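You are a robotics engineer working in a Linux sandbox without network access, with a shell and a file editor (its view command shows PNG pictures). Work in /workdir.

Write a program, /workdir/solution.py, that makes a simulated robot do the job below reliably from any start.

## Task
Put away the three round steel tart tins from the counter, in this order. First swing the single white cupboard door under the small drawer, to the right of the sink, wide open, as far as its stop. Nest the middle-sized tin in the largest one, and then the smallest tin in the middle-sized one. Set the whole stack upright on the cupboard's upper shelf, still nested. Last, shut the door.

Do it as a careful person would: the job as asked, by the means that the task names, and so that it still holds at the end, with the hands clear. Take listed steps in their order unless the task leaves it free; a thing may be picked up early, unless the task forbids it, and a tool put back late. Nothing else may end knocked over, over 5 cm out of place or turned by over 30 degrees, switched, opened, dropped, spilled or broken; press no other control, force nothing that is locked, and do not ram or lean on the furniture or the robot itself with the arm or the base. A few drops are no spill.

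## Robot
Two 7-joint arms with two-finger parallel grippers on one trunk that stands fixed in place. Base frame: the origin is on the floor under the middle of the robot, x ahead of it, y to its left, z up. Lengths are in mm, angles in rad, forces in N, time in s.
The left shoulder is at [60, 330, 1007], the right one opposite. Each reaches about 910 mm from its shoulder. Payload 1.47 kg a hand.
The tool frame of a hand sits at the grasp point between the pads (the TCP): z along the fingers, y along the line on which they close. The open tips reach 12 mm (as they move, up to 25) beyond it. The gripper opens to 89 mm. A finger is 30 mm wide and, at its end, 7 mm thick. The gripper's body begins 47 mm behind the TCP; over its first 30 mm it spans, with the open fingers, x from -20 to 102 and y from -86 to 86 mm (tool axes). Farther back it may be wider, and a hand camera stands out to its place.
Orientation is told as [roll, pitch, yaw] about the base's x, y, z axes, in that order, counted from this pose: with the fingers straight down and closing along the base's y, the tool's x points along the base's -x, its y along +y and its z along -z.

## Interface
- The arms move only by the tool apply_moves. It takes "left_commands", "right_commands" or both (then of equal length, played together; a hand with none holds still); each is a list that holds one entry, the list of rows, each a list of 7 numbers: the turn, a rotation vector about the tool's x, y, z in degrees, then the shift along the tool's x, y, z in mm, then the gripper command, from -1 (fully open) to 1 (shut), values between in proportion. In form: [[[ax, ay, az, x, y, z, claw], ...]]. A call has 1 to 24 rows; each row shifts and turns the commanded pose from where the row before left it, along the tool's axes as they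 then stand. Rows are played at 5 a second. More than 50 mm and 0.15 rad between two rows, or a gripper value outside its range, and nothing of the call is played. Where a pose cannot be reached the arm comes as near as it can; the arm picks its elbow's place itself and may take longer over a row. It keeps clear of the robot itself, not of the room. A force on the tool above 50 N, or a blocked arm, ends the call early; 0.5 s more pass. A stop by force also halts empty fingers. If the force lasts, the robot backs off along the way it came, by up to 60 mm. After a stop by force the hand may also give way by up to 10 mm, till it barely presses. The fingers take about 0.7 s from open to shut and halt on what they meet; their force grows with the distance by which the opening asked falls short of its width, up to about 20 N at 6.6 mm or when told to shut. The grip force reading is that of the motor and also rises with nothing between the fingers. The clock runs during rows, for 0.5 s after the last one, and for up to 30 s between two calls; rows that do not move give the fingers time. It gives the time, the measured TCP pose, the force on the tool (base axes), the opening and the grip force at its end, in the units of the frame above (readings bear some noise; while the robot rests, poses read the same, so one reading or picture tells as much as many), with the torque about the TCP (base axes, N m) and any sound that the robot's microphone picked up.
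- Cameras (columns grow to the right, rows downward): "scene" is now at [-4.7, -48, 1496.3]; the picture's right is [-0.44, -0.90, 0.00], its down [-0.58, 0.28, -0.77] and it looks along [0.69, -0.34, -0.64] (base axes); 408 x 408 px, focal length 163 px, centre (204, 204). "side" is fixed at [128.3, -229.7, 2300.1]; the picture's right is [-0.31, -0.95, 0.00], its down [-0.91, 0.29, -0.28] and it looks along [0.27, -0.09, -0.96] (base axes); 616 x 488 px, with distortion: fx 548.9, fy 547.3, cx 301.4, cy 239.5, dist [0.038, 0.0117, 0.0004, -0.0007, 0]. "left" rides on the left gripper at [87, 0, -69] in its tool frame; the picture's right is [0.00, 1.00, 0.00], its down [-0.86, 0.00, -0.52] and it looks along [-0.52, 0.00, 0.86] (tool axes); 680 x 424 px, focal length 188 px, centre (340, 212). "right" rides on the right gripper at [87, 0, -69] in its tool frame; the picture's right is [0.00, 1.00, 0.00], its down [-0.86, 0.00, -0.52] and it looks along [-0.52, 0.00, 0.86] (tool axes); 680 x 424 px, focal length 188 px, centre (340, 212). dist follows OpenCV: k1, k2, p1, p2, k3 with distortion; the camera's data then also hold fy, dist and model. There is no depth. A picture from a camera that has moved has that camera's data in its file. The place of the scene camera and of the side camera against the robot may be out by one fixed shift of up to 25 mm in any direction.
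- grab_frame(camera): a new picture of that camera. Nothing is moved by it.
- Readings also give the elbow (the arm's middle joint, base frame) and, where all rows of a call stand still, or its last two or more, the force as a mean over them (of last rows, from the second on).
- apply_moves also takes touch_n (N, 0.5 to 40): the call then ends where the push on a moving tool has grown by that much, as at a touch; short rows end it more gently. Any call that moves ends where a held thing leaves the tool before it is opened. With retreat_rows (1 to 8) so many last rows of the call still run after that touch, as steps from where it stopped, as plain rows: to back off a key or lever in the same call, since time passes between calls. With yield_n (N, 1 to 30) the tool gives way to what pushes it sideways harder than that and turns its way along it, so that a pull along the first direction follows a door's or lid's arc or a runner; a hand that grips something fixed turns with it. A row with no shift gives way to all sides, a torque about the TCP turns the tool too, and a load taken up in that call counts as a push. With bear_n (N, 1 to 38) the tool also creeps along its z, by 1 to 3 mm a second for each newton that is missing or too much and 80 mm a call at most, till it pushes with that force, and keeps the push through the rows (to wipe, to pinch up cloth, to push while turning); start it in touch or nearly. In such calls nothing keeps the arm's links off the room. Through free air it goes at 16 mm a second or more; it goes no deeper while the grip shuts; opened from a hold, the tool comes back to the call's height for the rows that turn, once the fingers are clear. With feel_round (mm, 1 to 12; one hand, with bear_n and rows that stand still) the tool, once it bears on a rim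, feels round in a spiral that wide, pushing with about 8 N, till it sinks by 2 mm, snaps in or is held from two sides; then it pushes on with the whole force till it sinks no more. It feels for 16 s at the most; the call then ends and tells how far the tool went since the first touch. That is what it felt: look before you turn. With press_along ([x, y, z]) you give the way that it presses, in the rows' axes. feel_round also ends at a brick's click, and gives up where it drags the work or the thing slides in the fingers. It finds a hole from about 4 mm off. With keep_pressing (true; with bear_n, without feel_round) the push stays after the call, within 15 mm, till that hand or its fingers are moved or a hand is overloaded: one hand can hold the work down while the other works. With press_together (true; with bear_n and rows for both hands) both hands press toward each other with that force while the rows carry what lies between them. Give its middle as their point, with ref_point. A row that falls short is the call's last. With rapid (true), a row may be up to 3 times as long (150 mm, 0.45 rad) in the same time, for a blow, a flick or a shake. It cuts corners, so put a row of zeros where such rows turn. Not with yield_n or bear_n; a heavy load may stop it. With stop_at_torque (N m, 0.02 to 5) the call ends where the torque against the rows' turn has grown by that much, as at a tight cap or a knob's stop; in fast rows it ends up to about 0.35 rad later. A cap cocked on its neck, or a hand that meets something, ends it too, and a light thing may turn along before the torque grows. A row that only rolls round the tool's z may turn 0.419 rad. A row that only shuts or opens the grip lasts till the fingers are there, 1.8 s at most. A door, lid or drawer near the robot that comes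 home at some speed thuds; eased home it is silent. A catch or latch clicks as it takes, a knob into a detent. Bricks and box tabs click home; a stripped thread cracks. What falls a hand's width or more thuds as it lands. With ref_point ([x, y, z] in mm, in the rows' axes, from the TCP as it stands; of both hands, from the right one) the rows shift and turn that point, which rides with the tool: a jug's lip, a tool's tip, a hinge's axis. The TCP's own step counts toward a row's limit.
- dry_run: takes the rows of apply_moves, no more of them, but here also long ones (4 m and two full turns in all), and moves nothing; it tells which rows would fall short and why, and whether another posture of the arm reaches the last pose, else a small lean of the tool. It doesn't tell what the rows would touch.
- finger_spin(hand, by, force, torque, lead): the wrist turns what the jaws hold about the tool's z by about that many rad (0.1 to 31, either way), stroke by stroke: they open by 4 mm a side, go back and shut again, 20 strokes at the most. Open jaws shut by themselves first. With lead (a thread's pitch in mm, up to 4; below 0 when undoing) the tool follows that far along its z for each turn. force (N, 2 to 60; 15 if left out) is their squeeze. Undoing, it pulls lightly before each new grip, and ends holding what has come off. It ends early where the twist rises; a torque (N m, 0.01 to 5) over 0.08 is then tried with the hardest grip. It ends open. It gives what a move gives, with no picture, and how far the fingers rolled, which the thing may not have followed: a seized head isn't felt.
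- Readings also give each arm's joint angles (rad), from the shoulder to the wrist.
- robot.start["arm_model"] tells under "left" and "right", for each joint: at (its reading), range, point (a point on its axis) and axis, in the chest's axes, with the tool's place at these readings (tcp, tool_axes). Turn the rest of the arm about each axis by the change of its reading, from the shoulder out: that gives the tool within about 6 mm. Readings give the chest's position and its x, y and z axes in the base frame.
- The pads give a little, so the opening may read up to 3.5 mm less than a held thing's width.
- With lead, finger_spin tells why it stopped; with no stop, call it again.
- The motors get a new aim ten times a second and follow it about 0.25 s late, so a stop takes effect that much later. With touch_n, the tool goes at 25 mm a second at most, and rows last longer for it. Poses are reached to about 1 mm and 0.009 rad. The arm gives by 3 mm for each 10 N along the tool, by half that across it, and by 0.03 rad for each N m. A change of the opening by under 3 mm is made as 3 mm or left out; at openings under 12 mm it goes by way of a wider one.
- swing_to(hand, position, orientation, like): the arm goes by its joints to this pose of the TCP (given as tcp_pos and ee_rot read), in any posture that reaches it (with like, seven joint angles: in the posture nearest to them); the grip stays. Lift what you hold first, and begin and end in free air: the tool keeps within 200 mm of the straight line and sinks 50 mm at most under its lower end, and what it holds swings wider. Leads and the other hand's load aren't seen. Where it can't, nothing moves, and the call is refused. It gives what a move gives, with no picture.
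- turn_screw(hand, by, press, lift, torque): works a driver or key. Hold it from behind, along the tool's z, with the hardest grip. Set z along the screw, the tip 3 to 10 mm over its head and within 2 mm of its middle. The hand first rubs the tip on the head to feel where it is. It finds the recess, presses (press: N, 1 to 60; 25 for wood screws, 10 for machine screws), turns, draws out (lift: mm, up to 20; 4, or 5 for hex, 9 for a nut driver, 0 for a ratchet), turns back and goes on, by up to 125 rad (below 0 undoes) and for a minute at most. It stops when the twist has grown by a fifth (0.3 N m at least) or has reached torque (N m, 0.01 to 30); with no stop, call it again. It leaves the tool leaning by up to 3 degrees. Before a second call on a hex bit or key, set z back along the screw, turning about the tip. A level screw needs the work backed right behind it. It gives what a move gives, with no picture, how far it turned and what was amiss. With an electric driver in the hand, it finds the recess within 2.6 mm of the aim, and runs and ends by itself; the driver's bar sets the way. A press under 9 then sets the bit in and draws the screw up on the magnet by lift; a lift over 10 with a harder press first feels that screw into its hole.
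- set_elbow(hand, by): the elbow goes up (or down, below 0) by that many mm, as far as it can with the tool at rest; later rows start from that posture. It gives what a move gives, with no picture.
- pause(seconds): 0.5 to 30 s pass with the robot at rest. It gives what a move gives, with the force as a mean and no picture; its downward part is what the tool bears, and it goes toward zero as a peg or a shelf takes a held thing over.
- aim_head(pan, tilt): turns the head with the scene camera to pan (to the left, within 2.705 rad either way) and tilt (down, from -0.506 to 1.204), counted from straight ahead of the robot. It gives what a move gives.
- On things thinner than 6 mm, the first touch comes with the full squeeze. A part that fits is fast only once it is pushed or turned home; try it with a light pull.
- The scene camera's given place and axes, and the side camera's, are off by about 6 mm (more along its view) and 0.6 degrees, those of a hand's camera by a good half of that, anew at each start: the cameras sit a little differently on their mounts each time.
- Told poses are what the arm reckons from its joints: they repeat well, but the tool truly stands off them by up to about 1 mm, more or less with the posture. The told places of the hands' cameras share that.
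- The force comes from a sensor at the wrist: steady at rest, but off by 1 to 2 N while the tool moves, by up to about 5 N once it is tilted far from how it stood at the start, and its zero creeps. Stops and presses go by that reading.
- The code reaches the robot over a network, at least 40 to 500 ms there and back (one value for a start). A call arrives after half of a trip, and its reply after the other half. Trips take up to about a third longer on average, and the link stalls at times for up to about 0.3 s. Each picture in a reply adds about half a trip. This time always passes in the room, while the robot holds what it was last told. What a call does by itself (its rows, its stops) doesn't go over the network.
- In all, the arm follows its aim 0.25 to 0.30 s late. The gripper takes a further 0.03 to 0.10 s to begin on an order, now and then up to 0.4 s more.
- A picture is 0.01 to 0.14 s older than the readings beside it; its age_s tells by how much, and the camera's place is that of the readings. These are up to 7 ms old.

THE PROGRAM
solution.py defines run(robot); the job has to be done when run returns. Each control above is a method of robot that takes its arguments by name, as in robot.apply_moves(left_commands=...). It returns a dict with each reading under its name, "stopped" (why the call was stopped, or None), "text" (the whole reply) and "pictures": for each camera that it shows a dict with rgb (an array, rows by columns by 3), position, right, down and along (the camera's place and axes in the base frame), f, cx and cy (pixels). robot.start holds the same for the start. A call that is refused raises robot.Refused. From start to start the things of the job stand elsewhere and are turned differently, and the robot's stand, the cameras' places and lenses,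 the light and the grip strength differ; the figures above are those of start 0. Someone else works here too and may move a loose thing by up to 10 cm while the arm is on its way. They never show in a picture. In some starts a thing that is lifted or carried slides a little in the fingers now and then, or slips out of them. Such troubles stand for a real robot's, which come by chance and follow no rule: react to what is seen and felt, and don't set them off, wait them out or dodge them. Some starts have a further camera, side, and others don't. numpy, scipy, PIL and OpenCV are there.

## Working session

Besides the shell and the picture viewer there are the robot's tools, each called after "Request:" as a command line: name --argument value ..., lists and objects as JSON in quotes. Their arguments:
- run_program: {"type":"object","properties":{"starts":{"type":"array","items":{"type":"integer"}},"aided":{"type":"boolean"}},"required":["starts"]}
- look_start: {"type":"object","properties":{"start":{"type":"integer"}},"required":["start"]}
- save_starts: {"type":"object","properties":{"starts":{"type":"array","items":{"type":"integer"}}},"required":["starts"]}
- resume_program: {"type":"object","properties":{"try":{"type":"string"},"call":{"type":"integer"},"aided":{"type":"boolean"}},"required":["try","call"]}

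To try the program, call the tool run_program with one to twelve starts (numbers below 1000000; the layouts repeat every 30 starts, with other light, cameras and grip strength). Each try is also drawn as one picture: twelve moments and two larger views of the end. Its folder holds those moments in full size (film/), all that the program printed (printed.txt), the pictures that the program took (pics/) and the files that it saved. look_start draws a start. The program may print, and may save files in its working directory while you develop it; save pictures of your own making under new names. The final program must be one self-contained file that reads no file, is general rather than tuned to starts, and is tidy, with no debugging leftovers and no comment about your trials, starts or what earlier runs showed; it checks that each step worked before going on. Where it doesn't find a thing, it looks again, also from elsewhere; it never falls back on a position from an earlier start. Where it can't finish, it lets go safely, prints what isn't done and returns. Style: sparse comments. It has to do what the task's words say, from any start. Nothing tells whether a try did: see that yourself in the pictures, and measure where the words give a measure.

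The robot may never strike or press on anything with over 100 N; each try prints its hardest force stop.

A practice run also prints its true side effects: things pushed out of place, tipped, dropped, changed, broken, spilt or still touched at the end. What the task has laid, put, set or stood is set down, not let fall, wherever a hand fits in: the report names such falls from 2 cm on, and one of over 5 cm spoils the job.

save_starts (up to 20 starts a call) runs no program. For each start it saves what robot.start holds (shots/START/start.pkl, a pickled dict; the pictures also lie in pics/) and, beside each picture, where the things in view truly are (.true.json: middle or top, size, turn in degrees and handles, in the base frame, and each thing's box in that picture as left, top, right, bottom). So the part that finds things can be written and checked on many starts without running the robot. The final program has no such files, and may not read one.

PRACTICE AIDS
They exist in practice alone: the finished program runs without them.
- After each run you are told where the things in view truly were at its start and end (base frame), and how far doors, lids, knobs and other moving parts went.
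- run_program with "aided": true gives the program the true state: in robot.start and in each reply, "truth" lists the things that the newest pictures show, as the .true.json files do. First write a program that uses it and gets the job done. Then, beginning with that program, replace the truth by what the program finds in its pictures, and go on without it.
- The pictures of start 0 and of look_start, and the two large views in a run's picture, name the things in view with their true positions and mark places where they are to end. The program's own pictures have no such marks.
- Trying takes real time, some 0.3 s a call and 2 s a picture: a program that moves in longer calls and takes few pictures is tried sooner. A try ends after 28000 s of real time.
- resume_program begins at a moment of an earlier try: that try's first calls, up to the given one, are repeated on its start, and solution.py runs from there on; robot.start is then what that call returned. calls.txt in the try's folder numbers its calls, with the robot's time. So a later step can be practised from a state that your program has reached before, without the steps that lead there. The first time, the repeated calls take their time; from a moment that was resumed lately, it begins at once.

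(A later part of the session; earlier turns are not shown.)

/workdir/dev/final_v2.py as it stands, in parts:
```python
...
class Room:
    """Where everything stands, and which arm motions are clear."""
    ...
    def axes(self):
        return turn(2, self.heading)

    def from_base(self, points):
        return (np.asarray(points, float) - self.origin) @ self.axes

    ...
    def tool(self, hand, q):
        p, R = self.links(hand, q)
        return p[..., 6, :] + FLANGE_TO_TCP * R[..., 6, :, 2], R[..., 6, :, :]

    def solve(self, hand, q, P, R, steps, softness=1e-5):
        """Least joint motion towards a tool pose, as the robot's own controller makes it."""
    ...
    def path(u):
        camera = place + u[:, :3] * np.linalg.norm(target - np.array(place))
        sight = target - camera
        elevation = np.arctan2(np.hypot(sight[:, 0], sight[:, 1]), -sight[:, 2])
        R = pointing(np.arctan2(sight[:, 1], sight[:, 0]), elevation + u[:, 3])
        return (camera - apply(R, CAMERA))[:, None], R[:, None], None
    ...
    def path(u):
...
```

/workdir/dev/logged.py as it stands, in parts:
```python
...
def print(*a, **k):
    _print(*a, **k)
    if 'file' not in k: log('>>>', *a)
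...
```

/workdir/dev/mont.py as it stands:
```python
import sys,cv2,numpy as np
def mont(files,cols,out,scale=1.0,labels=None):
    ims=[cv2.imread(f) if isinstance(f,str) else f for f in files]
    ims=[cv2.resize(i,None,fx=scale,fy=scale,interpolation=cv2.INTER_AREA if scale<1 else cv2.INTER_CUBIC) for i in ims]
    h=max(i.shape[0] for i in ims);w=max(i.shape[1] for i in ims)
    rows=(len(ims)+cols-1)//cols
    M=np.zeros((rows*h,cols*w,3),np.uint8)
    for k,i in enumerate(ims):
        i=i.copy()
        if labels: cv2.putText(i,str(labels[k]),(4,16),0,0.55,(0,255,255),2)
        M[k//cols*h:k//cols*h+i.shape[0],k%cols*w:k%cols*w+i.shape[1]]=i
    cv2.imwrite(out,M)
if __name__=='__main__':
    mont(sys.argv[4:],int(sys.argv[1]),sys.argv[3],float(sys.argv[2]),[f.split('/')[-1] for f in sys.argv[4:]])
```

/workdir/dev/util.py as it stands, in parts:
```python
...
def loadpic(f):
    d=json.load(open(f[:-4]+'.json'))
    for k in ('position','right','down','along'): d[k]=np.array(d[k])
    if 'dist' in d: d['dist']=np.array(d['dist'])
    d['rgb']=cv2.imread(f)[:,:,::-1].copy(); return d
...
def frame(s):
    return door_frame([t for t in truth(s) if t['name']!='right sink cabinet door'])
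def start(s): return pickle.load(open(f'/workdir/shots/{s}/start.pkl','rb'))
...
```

View /workdir/dev/f1.png

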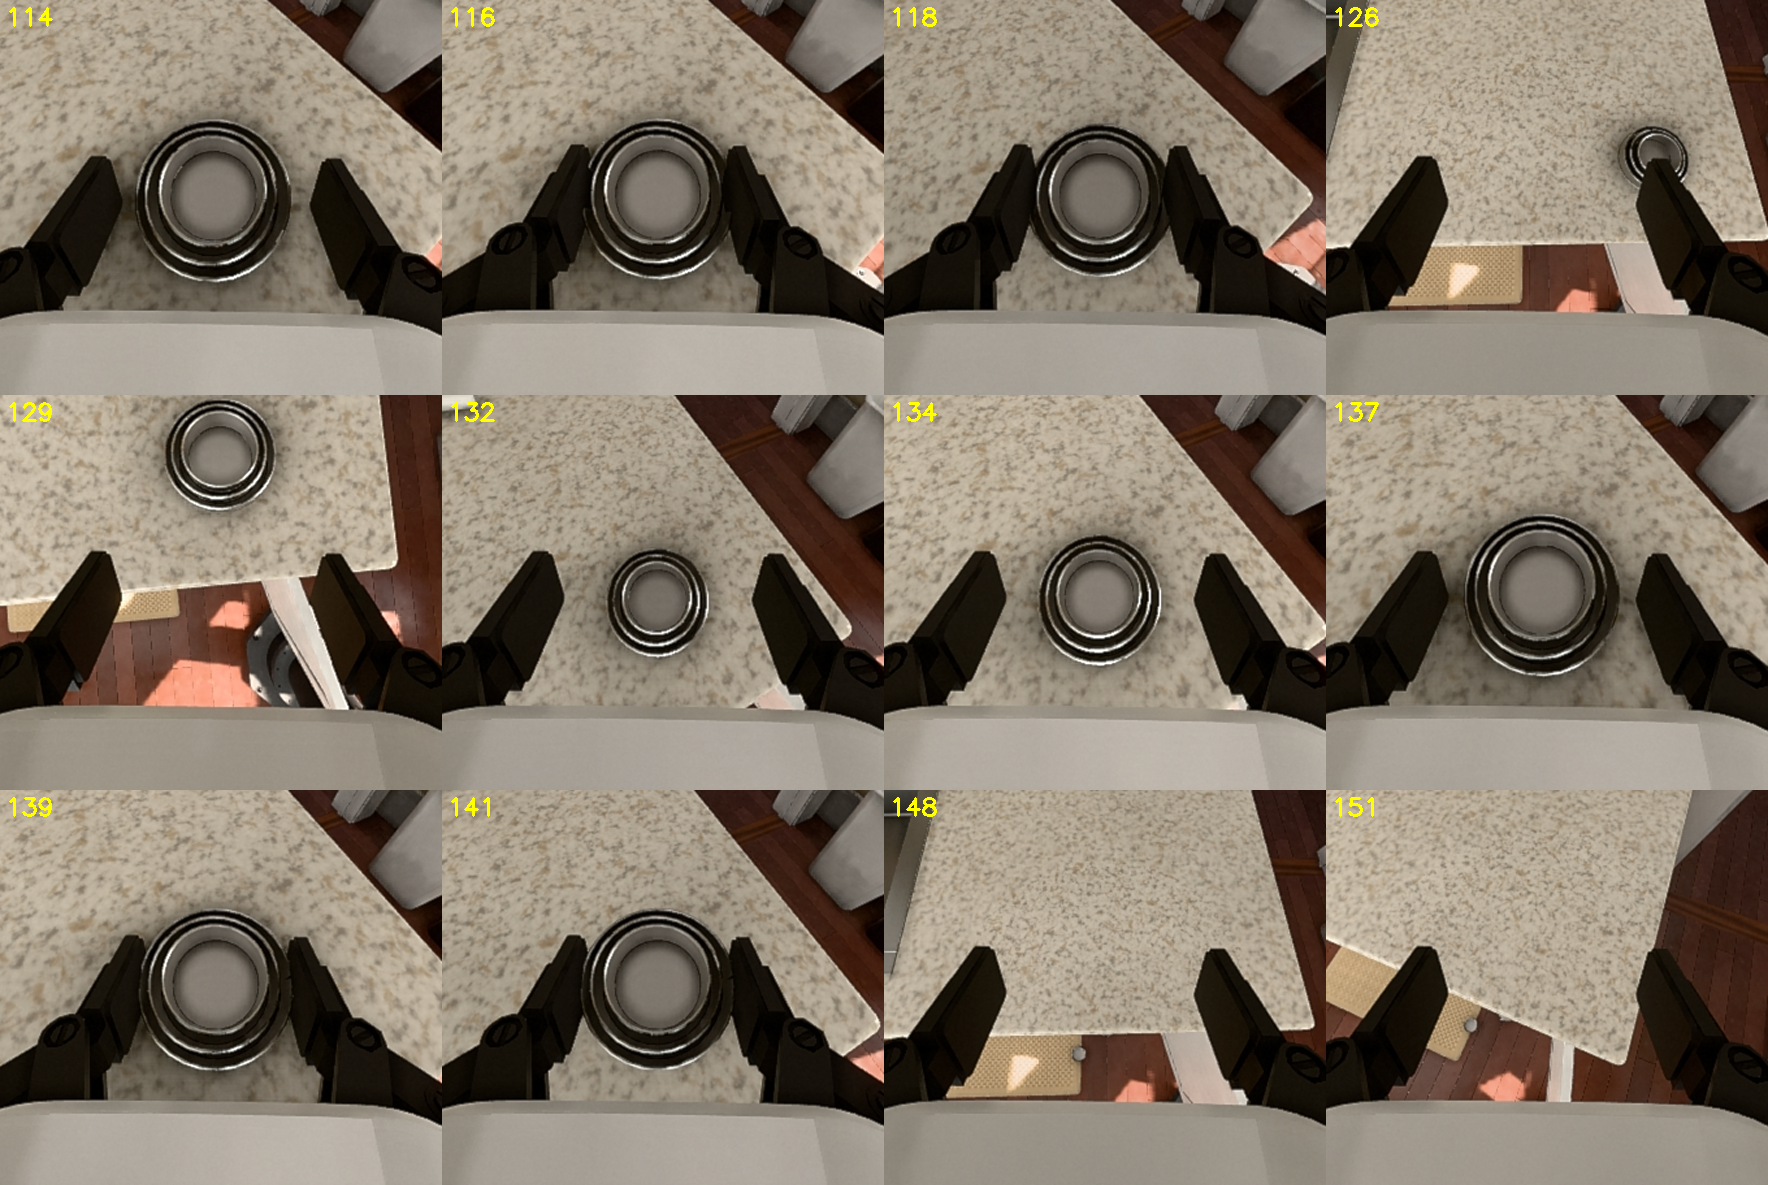

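```bash
cd /workdir && cat > solution.py <<'EOF'
def run(robot):
    print(robot.start['text'][:1800])
EOF
grep -n "def travel" -A48 src/*.py | cut -d- -f3- | cut -c1-140; grep -n "CARRY_LANE" src/*.py | cut -c1-200
```

```text
src/d_arms.py:79:    def travel(self, hand, goal, load=None, upright=None, way=None):
        """Go through free air to a posture, planning anew if the arm strays from the way."""
        for way in (way, None, None, None):
            for q in way or self.room.route(hand, self.room.joints[hand], goal, self.opening(hand), load, upright):
                self.swing(hand, q)
                planned, real = self.room.balls(hand, np.array([q, self.room.joints[hand]]), cover(0))
                if np.abs((self.room.joints[hand] - q) * JOINT_WEIGHT).max() > 0.1: log('strayed', hand, q, self.room.joints[hand], np.linal
                if np.linalg.norm(real - planned, axis=1).max() > 30:
                    break
            else:
                return
        raise Mishap(f'the {hand} arm would not take the planned posture')

    def park(self, hand):
        if np.abs(self.room.joints[hand] - self.room.rest[hand]).max() > 0.2:
            self.travel(hand, self.room.rest[hand])

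    def withdraw(self, hand, distance=40.0):
        """Draw the hand back along its fingers, or up, whichever leaves it the most room."""
        p, R = self.pose(hand)
        ways = distance * np.array([-R[:, 2], UP, (UP - R[:, 2]) / 2, [-1, 0, 0], [0, 0, 0]])
        q = self.room.solve(hand, np.tile(self.room.joints[hand], (len(ways), 1)), p + ways, R, 5)
        spare = self.room.clearance(hand, q, self.opening(hand)).min(1)
        self.attempt(hand, p + ways[0 if spare[0] >= min(spare[-1], 5) else spare.argmax()], step=15)


src/b_plan.py:13:CARRY_LANE = [(-600, 40, SHELF_Z), (130, 400, SHELF_Z)]
src/b_plan.py:257:        corners = np.vstack([self.tool(hand, ends)[0], CARRY_LANE])
```

Request:
resume_program --try "031_start961637" --call 112

```text
start 961637: the program ran to its end; ended at 233 s after 0 calls; force stops 0; side effects: cookie cutter tipped; cookie cutter on the floor; cookie cutter was dropped, not set down; picture: runs/032_start961637/film.png
truly, at the start (base frame, mm): pan cabinet door middle [703.0, -157.0, 413.0], turned to 0.0 degrees (shut 0.0, open 105.0); tart mold middle [747.0, -379.0, 926.0], turned 26.0 degrees; tart mold middle [639.0, -276.0, 926.0], turned 167.0 degrees; tart mold middle [837.0, -148.0, 926.0], turned 136.0 degrees
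truly, at the end (base frame, mm): pan cabinet door middle [396.0, -184.0, 413.0], turned to 105.0 degrees (shut 0.0, open 105.0); tart mold middle [307.0, -57.0, 80.0], turned -62.0 degrees; tart mold middle [800.0, 452.0, 43.0], turned -137.0 degrees; tart mold middle [473.0, 122.0, 65.0], turned -19.0 degrees; cutlery drawer middle [830.0, -281.0, 778.0], slid to 0.0 (shut 0.0, open 359.0); dish brush middle [1003.0, -340.0, 930.0], turned 30.0 degrees
truly, parts that move: pan cabinet door turns from 0 (shut) to 105 (open) degrees: 0 at the start, 0 to 105 on the way, 105 at the end; cutlery drawer slides from 0 (shut) to 359 (open) mm: 0 at the start, 0 to 0 on the way, 0 at the end; right sink cabinet door turns from 0 (shut) to 105 (open) degrees: 0 at the start, 0 to 0 on the way, 0 at the end
time_s: 233.1
left_tcp_pos: [155.7, 671.8, 1012.7]
left_ee_rot: [0.002, 0.039, -1.841]
left_ft_force: [0.1, 0.1, 0.2]
left_moment: [-0.02, 0.03, 0.0]
left_opening: 0.0
left_gripper_force: 19.7
left_joint angles: [-1.258, -0.447, -0.035, 2.347, -0.016, 1.204, 0.016]
left_elbow: [34.1, 255.0, 1294.0]
right_tcp_pos: [655.8, -106.5, 982.8]
right_ee_rot: [-0.063, 0.956, 1.985]
right_ft_force: [-0.7, -0.8, 0.8]
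right_moment: [0.17, -0.04, 0.12]
right_opening: 0.0
right_gripper_force: 13.7
right_joint angles: [0.89, 0.689, -0.344, 1.297, -0.747, 1.391, 1.951]
right_elbow: [215.1, -166.8, 1202.1]
chest position: [0.0, 0.0, 1007.1]
chest axes: [[1.0, 0.0001, 0.0], [-0.0001, 1.0, 0.0], [0.0, 0.0, 1.0]]
head pan, tilt: [-0.387, 0.803]
heard: thud, thud, thud
stopped (right hand): the held thing left the tool; the commanded pose is now the measured one
```

```bash
cd /workdir && cp dev/final_v2.py solution.py && wc -l solution.py
```

```text
1443 solution.py
```

```bash
cd /workdir && cmp solution.py dev/final_v2.py && echo "solution.py = final_v2" && cat > dev/f2.py <<'EOF'
import sys; sys.path.insert(0,'dev'); sys.path.insert(0,'.')
from util import *
import final_v2 as S
room=S.Room(); room.origin,room.heading=frame(17); room.door=S.DOOR_STOP
room.joints={'left':np.array([-1.258,-0.447,-0.035,2.347,-0.016,1.204,0.016]),'right':np.array([0.89,0.689,-0.344,1.297,-0.747,1.391,1.951])}
q1=room.joints['right']
p=loadpic('runs/031_start961637/pics/141_right.png')
cam=np.array([[0,1,0],[-0.86,0,-0.52],[-0.52,0,0.86]],float); cam/=np.linalg.norm(cam,axis=1,keepdims=True)
Rb=np.stack([p['right'],p['down'],p['along']],1)@cam
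Pb=p['position']-Rb@np.array([87,0,-69.])
P0,R0=room.from_base(Pb),room.axes.T@Rb
q0=room.solve('right',q1.copy(),P0,R0,40)
print('start',np.round(P0),'ik err',np.round(room.tool('right',q0)[0]-P0,1),'dq',np.round(q1-q0,2))
g=loadpic('runs/031_start961637/pics/139_right.png'); lift=p['position'][2]-g['position'][2]
foot=np.array([P0[0],P0[1],915+lift]); t=np.linspace(0,2*np.pi,24)
rim=(foot+34*np.stack([np.cos(t),np.sin(t),0*t],1)-P0)@R0; up=R0.T@[0,0,1.]
for f in np.linspace(0,1,11):
    P,R=room.tool('right',q0+f*(q1-q0)); B=P+rim@R.T
    print('%.1f'%f,'tcp',np.round(P),'stack bottom over counter %.0f'%(B[:,2].min()-915),'lean %.0f deg'%np.degrees(np.arccos((R@up)[2].clip(-1,1))))
EOF
./py dev/f2.py
```

```text
solution.py = final_v2
start [ 45.  86. 977.] ik err [-0.  0.  0.] dq [ 0.12  0.15  0.08 -0.27  0.03  0.09 -0.03]
0.0 tcp [ 45.  86. 977.] stack bottom over counter 36 lean 0 deg
0.1 tcp [ 36.  98. 978.] stack bottom over counter 37 lean 0 deg
0.2 tcp [ 27. 110. 979.] stack bottom over counter 38 lean 1 deg
0.3 tcp [ 17. 122. 980.] stack bottom over counter 39 lean 1 deg
0.4 tcp [  7. 134. 981.] stack bottom over counter 39 lean 1 deg
0.5 tcp [ -4. 145. 982.] stack bottom over counter 40 lean 1 deg
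0.6 tcp [-14. 156. 982.] stack bottom over counter 41 lean 1 deg
0.7 tcp [-25. 166. 983.] stack bottom over counter 41 lean 1 deg
0.8 tcp [-37. 176. 983.] stack bottom over counter 41 lean 2 deg
0.9 tcp [-48. 186. 983.] stack bottom over counter 41 lean 2 deg
1.0 tcp [-60. 196. 983.] stack bottom over counter 41 lean 2 deg
```

```bash
cd /workdir && ./py -c "
import numpy as np
s=np.random.default_rng().integers(2000,999999,10); print(s.tolist(), (s%30).tolist())"
```

```text
[303278, 844419, 246888, 580424, 52762, 700790, 132625, 922618, 813215, 944100] [8, 9, 18, 14, 22, 20, 25, 28, 5, 0]
```

Request:
run_program --starts '[303278,844419,246888,580424,52762,700790,132625,922618,813215,944100]'

```text
start 303278: the program ran to its end; ended at 233 s after 127 calls; force stops 0; side effects: none; picture: runs/033_start303278/film.png
truly, at the start (base frame, mm): pan cabinet door middle [687.0, 103.0, 413.0], turned to 0.0 degrees (shut 0.0, open 105.0); tart mold middle [684.0, 142.0, 926.0], turned -96.0 degrees; tart mold middle [754.0, 331.0, 926.0], turned 162.0 degrees; tart mold middle [604.0, 313.0, 926.0], turned -132.0 degrees
truly, at the end (base frame, mm): pan cabinet door middle [687.0, 103.0, 413.0], turned to 0.0 degrees (shut 0.0, open 105.0); tart mold middle [704.0, 206.0, 435.0], turned -117.0 degrees; tart mold middle [705.0, 207.0, 431.0], turned 139.0 degrees; tart mold middle [704.0, 205.0, 439.0], turned -147.0 degrees; pan cabinet upper shelf top [893.0, 313.0, 420.0], turned -45.0 degrees
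truly, parts that move: pan cabinet door turns from 0 (shut) to 105 (open) degrees: 0 at the start, 0 to 105 on the way, 0 at the end; faucet spout turns from -70 (shut) to 70 (open) degrees: 0 at the start, 0 to 0 on the way, 0 at the end; cutlery drawer slides from 0 (shut) to 359 (open) mm: 0 at the start, 0 to 0 on the way, 0 at the end; right sink cabinet door turns from 0 (shut) to 105 (open) degrees: 0 at the start, 0 to 0 on the way, 0 at the end; hot tap turns from 0 (shut) to 80 (open) degrees: 0 at the start, 0 to 0 on the way, 0 at the end; cold tap turns from 0 (shut) to 80 (open) degrees: 0 at the start, 0 to 0 on the way, 0 at the end; hand soap pump slides from 0 (shut) to 14 (open) mm: -0 at the start, -0 to -0 on the way, -0 at the end
The tins stand nested on the upper shelf and the door is shut.

start 844419: the program ran to its end; ended at 245 s after 132 calls; force stops 0; side effects: none; picture: runs/033_start844419/film.png
truly, at the start (base frame, mm): pan cabinet door middle [608.0, -364.0, 413.0], turned to 0.0 degrees (shut 0.0, open 105.0); tart mold middle [644.0, -553.0, 926.0], turned -24.0 degrees; tart mold middle [752.0, -240.0, 926.0], turned 102.0 degrees; tart mold middle [591.0, -272.0, 926.0], turned 97.0 degrees
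truly, at the end (base frame, mm): pan cabinet door middle [608.0, -364.0, 413.0], turned to 0.0 degrees (shut 0.0, open 105.0); tart mold middle [715.0, -327.0, 435.0], turned -21.0 degrees; tart mold middle [714.0, -326.0, 431.0], turned 104.0 degrees; tart mold middle [715.0, -328.0, 439.0], turned 114.0 degrees
truly, parts that move: pan cabinet door turns from 0 (shut) to 105 (open) degrees: 0 at the start, 0 to 105 on the way, 0 at the end; dishwasher start button slides from 0 (shut) to 3 (open) mm: -0 at the start, -0 to -0 on the way, -0 at the end; dishwasher quick wash button slides from 0 (shut) to 3 (open) mm: -0 at the start, -0 to -0 on the way, -0 at the end; cutlery drawer slides from 0 (shut) to 359 (open) mm: 0 at the start, 0 to 0 on the way, 0 at the end; right sink cabinet door turns from 0 (shut) to 105 (open) degrees: 0 at the start, 0 to 0 on the way, 0 at the end; cold tap turns from 0 (shut) to 80 (open) degrees: 0 at the start, 0 to 0 on the way, 0 at the end; left sink cabinet door turns from 0 (shut) to 105 (open) degrees: 0 at the start, 0 to 0 on the way, 0 at the end; hot tap turns from 0 (shut) to 80 (open) degrees: 0 at the start, 0 to 0 on the way, 0 at the end
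The tins stand nested on the upper shelf and the door is shut.

start 246888: the program ran to its end; ended at 229 s after 119 calls; force stops 0; side effects: none; picture: runs/033_start246888/film.png
truly, at the start (base frame, mm): pan cabinet door middle [597.0, -192.0, 413.0], turned to 0.0 degrees (shut 0.0, open 105.0); tart mold middle [734.0, -478.0, 926.0], turned 134.0 degrees; tart mold middle [687.0, -259.0, 926.0], turned 91.0 degrees; tart mold middle [770.0, -84.0, 926.0], turned 62.0 degrees
truly, at the end (base frame, mm): pan cabinet door middle [597.0, -192.0, 413.0], turned to 0.0 degrees (shut 0.0, open 105.0); tart mold middle [674.0, -256.0, 435.0], turned 168.0 degrees; tart mold middle [674.0, -255.0, 431.0], turned 114.0 degrees; tart mold middle [674.0, -258.0, 439.0], turned 101.0 degrees
truly, parts that move: pan cabinet door turns from 0 (shut) to 105 (open) degrees: 0 at the start, 0 to 93.8 on the way, 0 at the end; cutlery drawer slides from 0 (shut) to 359 (open) mm: 0 at the start, 0 to 0 on the way, 0 at the end; right sink cabinet door turns from 0 (shut) to 105 (open) degrees: 0 at the start, 0 to 0 on the way, 0 at the end
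The robot's trunk is in the door's way: it opens to about 94 degrees.
The tins stand nested on the upper shelf and the door is shut.

start 580424: the program ran to its end; ended at 250 s after 136 calls; force stops 0; side effects: none; picture: runs/033_start580424/film.png
truly, at the start (base frame, mm): pan cabinet door middle [558.0, -414.0, 413.0], turned to 0.0 degrees (shut 0.0, open 105.0); tart mold middle [571.0, -534.0, 926.0], turned 28.0 degrees; tart mold middle [688.0, -580.0, 926.0], turned -64.0 degrees; tart mold middle [720.0, -246.0, 926.0], turned -158.0 degrees
truly, at the end (base frame, mm): pan cabinet door middle [558.0, -414.0, 413.0], turned to 0.0 degrees (shut 0.0, open 105.0); tart mold middle [665.0, -395.0, 435.0], turned 44.0 degrees; tart mold middle [664.0, -395.0, 431.0], turned -33.0 degrees; tart mold middle [666.0, -395.0, 439.0], turned -140.0 degrees
truly, parts that move: pan cabinet door turns from 0 (shut) to 105 (open) degrees: 0 at the start, 0 to 105 on the way, 0 at the end; dishwasher start button slides from 0 (shut) to 3 (open) mm: -0 at the start, -0 to -0 on the way, -0 at the end; cutlery drawer slides from 0 (shut) to 359 (open) mm: 0 at the start, 0 to 0 on the way, 0 at the end; right sink cabinet door turns from 0 (shut) to 105 (open) degrees: 0 at the start, 0 to 0 on the way, 0 at the end; hand soap pump slides from 0 (shut) to 14 (open) mm: -0 at the start, -0 to -0 on the way, -0 at the end; cold tap turns from 0 (shut) to 80 (open) degrees: 0 at the start, 0 to 0 on the way, 0 at the end
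The tins stand nested on the upper shelf and the door is shut.

start 52762: the program ran to its end; ended at 240 s after 126 calls; force stops 0; side effects: none; picture: runs/033_start52762/film.png
truly, at the start (base frame, mm): pan cabinet door middle [608.0, -164.0, 413.0], turned to 0.0 degrees (shut 0.0, open 105.0); tart mold middle [666.0, -51.0, 926.0], turned -21.0 degrees; tart mold middle [710.0, -216.0, 926.0], turned -131.0 degrees; tart mold middle [719.0, 34.0, 926.0], turned -157.0 degrees
truly, at the end (base frame, mm): pan cabinet door middle [608.0, -164.0, 413.0], turned to 0.0 degrees (shut 0.0, open 105.0); tart mold middle [714.0, -225.0, 435.0], turned -21.0 degrees; tart mold middle [713.0, -225.0, 431.0], turned -144.0 degrees; tart mold middle [715.0, -224.0, 439.0], turned -167.0 degrees
truly, parts that move: pan cabinet door turns from 0 (shut) to 105 (open) degrees: 0 at the start, 0 to 105 on the way, 0 at the end; dishwasher start button slides from 0 (shut) to 3 (open) mm: -0 at the start, -0 to -0 on the way, -0 at the end; cutlery drawer slides from 0 (shut) to 359 (open) mm: 0 at the start, 0 to 0 on the way, 0 at the end; right sink cabinet door turns from 0 (shut) to 105 (open) degrees: 0 at the start, 0 to 0 on the way, 0 at the end
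The tins stand nested on the upper shelf and the door is shut.

start 700790: the program ran to its end; ended at 274 s after 128 calls; force stops 0; side effects: none; picture: runs/033_start700790/film.png
truly, at the start (base frame, mm): pan cabinet door middle [558.0, -414.0, 413.0], turned to 0.0 degrees (shut 0.0, open 105.0); tart mold middle [673.0, -575.0, 926.0], turned -100.0 degrees; tart mold middle [722.0, -341.0, 926.0], turned -49.0 degrees; tart mold middle [593.0, -441.0, 926.0], turned 41.0 degrees
truly, at the end (base frame, mm): pan cabinet door middle [558.0, -414.0, 413.0], turned to 0.0 degrees (shut 0.0, open 105.0); tart mold middle [665.0, -431.0, 435.0], turned -93.0 degrees; tart mold middle [664.0, -432.0, 431.0], turned -46.0 degrees; tart mold middle [665.0, -430.0, 439.0], turned 49.0 degrees; dishwasher quick wash button middle [534.0, 628.0, 785.0], slid to -0.0 (shut 0.0, open 3.0)
truly, parts that move: pan cabinet door turns from 0 (shut) to 105 (open) degrees: 0 at the start, 0 to 105 on the way, 0 at the end; dishwasher start button slides from 0 (shut) to 3 (open) mm: -0 at the start, -0 to -0 on the way, -0 at the end; dishwasher quick wash button slides from 0 (shut) to 3 (open) mm: -0 at the start, -0 to -0 on the way, -0 at the end; cutlery drawer slides from 0 (shut) to 359 (open) mm: 0 at the start, 0 to 0 on the way, 0 at the end; right sink cabinet door turns from 0 (shut) to 105 (open) degrees: 0 at the start, 0 to 0 on the way, 0 at the end
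The tins stand nested on the upper shelf and the door is shut.

start 132625: the program ran to its end; ended at 251 s after 133 calls; force stops 0; side effects: none; picture: runs/033_start132625/film.png
truly, at the start (base frame, mm): pan cabinet door middle [608.0, -64.0, 413.0], turned to 0.0 degrees (shut 0.0, open 105.0); tart mold middle [646.0, -268.0, 926.0], turned -76.0 degrees; tart mold middle [627.0, -37.0, 926.0], turned -176.0 degrees; tart mold middle [844.0, 162.0, 926.0], turned -87.0 degrees
truly, at the end (base frame, mm): pan cabinet door middle [608.0, -64.0, 413.0], turned to -0.0 degrees (shut 0.0, open 105.0); tart mold middle [701.0, -122.0, 435.0], turned -97.0 degrees; tart mold middle [701.0, -121.0, 431.0], turned 163.0 degrees; tart mold middle [700.0, -121.0, 439.0], turned -159.0 degrees
truly, parts that move: pan cabinet door turns from 0 (shut) to 105 (open) degrees: 0 at the start, 0 to 105 on the way, -0 at the end; cutlery drawer slides from 0 (shut) to 359 (open) mm: 0 at the start, 0 to 0 on the way, 0 at the end; right sink cabinet door turns from 0 (shut) to 105 (open) degrees: 0 at the start, 0 to 0 on the way, 0 at the end; left sink cabinet door turns from 0 (shut) to 105 (open) degrees: 0 at the start, 0 to 0 on the way, 0 at the end; hand soap pump slides from 0 (shut) to 14 (open) mm: -0 at the start, -0 to -0 on the way, -0 at the end
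The tins stand nested on the upper shelf and the door is shut.

start 922618: the program ran to its end; ended at 265 s after 148 calls; force stops 0; side effects: none; picture: runs/033_start922618/film.png
truly, at the start (base frame, mm): pan cabinet door middle [658.0, 86.0, 413.0], turned to 0.0 degrees (shut 0.0, open 105.0); tart mold middle [752.0, -68.0, 926.0], turned -93.0 degrees; tart mold middle [852.0, 44.0, 926.0], turned -120.0 degrees; tart mold middle [672.0, 276.0, 926.0], turned 103.0 degrees
truly, at the end (base frame, mm): pan cabinet door middle [658.0, 86.0, 413.0], turned to 0.0 degrees (shut 0.0, open 105.0); tart mold middle [731.0, 165.0, 435.0], turned -48.0 degrees; tart mold middle [730.0, 165.0, 431.0], turned -105.0 degrees; tart mold middle [732.0, 165.0, 439.0], turned 95.0 degrees; pan cabinet upper shelf top [952.0, 90.0, 420.0], turned -90.0 degrees
truly, parts that move: pan cabinet door turns from 0 (shut) to 105 (open) degrees: 0 at the start, 0 to 105 on the way, 0 at the end; cutlery drawer slides from 0 (shut) to 359 (open) mm: 0 at the start, 0 to 0 on the way, 0 at the end; right sink cabinet door turns from 0 (shut) to 105 (open) degrees: 0 at the start, 0 to 0 on the way, 0 at the end; left sink cabinet door turns from 0 (shut) to 105 (open) degrees: 0 at the start, 0 to 0 on the way, 0 at the end
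Trying again: the tins stood too far apart.
The tins stand nested on the upper shelf and the door is shut.

start 813215: the program ran to its end; ended at 281 s after 148 calls; force stops 0; side effects: none; picture: runs/033_start813215/film.png
truly, at the start (base frame, mm): pan cabinet door middle [608.0, -364.0, 413.0], turned to 0.0 degrees (shut 0.0, open 105.0); tart mold middle [780.0, -481.0, 926.0], turned -6.0 degrees; tart mold middle [750.0, -259.0, 926.0], turned -45.0 degrees; tart mold middle [708.0, -167.0, 926.0], turned 73.0 degrees
truly, at the end (base frame, mm): pan cabinet door middle [608.0, -364.0, 413.0], turned to -0.0 degrees (shut 0.0, open 105.0); tart mold middle [717.0, -298.0, 435.0], turned -19.0 degrees; tart mold middle [716.0, -299.0, 431.0], turned -57.0 degrees; tart mold middle [718.0, -298.0, 439.0], turned 33.0 degrees
truly, parts that move: pan cabinet door turns from 0 (shut) to 105 (open) degrees: 0 at the start, 0 to 105 on the way, -0 at the end; cutlery drawer slides from 0 (shut) to 359 (open) mm: 0 at the start, 0 to 0 on the way, 0 at the end; right sink cabinet door turns from 0 (shut) to 105 (open) degrees: 0 at the start, 0 to 0 on the way, 0 at the end; left sink cabinet door turns from 0 (shut) to 105 (open) degrees: 0 at the start, 0 to 0 on the way, 0 at the end
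Trying again: the right arm stopped short: stopped in row 8 (right hand): the held thing left the tool; the commanded pose is now the measured one.
The tins stand nested on the upper shelf and the door is shut.

start 944100: the program ran to its end; ended at 258 s after 133 calls; force stops 0; side effects: none; picture: runs/033_start944100/film.png
truly, at the start (base frame, mm): pan cabinet door middle [558.0, -414.0, 413.0], turned to 0.0 degrees (shut 0.0, open 105.0); tart mold middle [802.0, -577.0, 926.0], turned -162.0 degrees; tart mold middle [721.0, -256.0, 926.0], turned 44.0 degrees; tart mold middle [599.0, -354.0, 926.0], turned -112.0 degrees
truly, at the end (base frame, mm): pan cabinet door middle [558.0, -414.0, 413.0], turned to 0.0 degrees (shut 0.0, open 105.0); tart mold middle [664.0, -337.0, 435.0], turned -153.0 degrees; tart mold middle [663.0, -338.0, 431.0], turned 45.0 degrees; tart mold middle [665.0, -337.0, 439.0], turned -104.0 degrees; dishwasher quick wash button middle [534.0, 628.0, 785.0], slid to -0.0 (shut 0.0, open 3.0)
truly, parts that move: pan cabinet door turns from 0 (shut) to 105 (open) degrees: 0 at the start, 0 to 105 on the way, 0 at the end; dishwasher start button slides from 0 (shut) to 3 (open) mm: -0 at the start, -0 to -0 on the way, -0 at the end; dishwasher quick wash button slides from 0 (shut) to 3 (open) mm: -0 at the start, -0 to -0 on the way, -0 at the end; cutlery drawer slides from 0 (shut) to 359 (open) mm: 0 at the start, 0 to 0 on the way, 0 at the end; right sink cabinet door turns from 0 (shut) to 105 (open) degrees: 0 at the start, 0 to 0 on the way, 0 at the end
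The tins stand nested on the upper shelf and the door is shut.
```

```bash
cd /workdir && cmp solution.py dev/final_v2.py && cmp solution.py runs/033_start944100/solution.py && echo "final file = the one tried"; grep -n -E "open\(|pickle|imread|imwrite|truth|\blog\(" solution.py | grep -v "np.log"
```

```text
final file = the one tried
```

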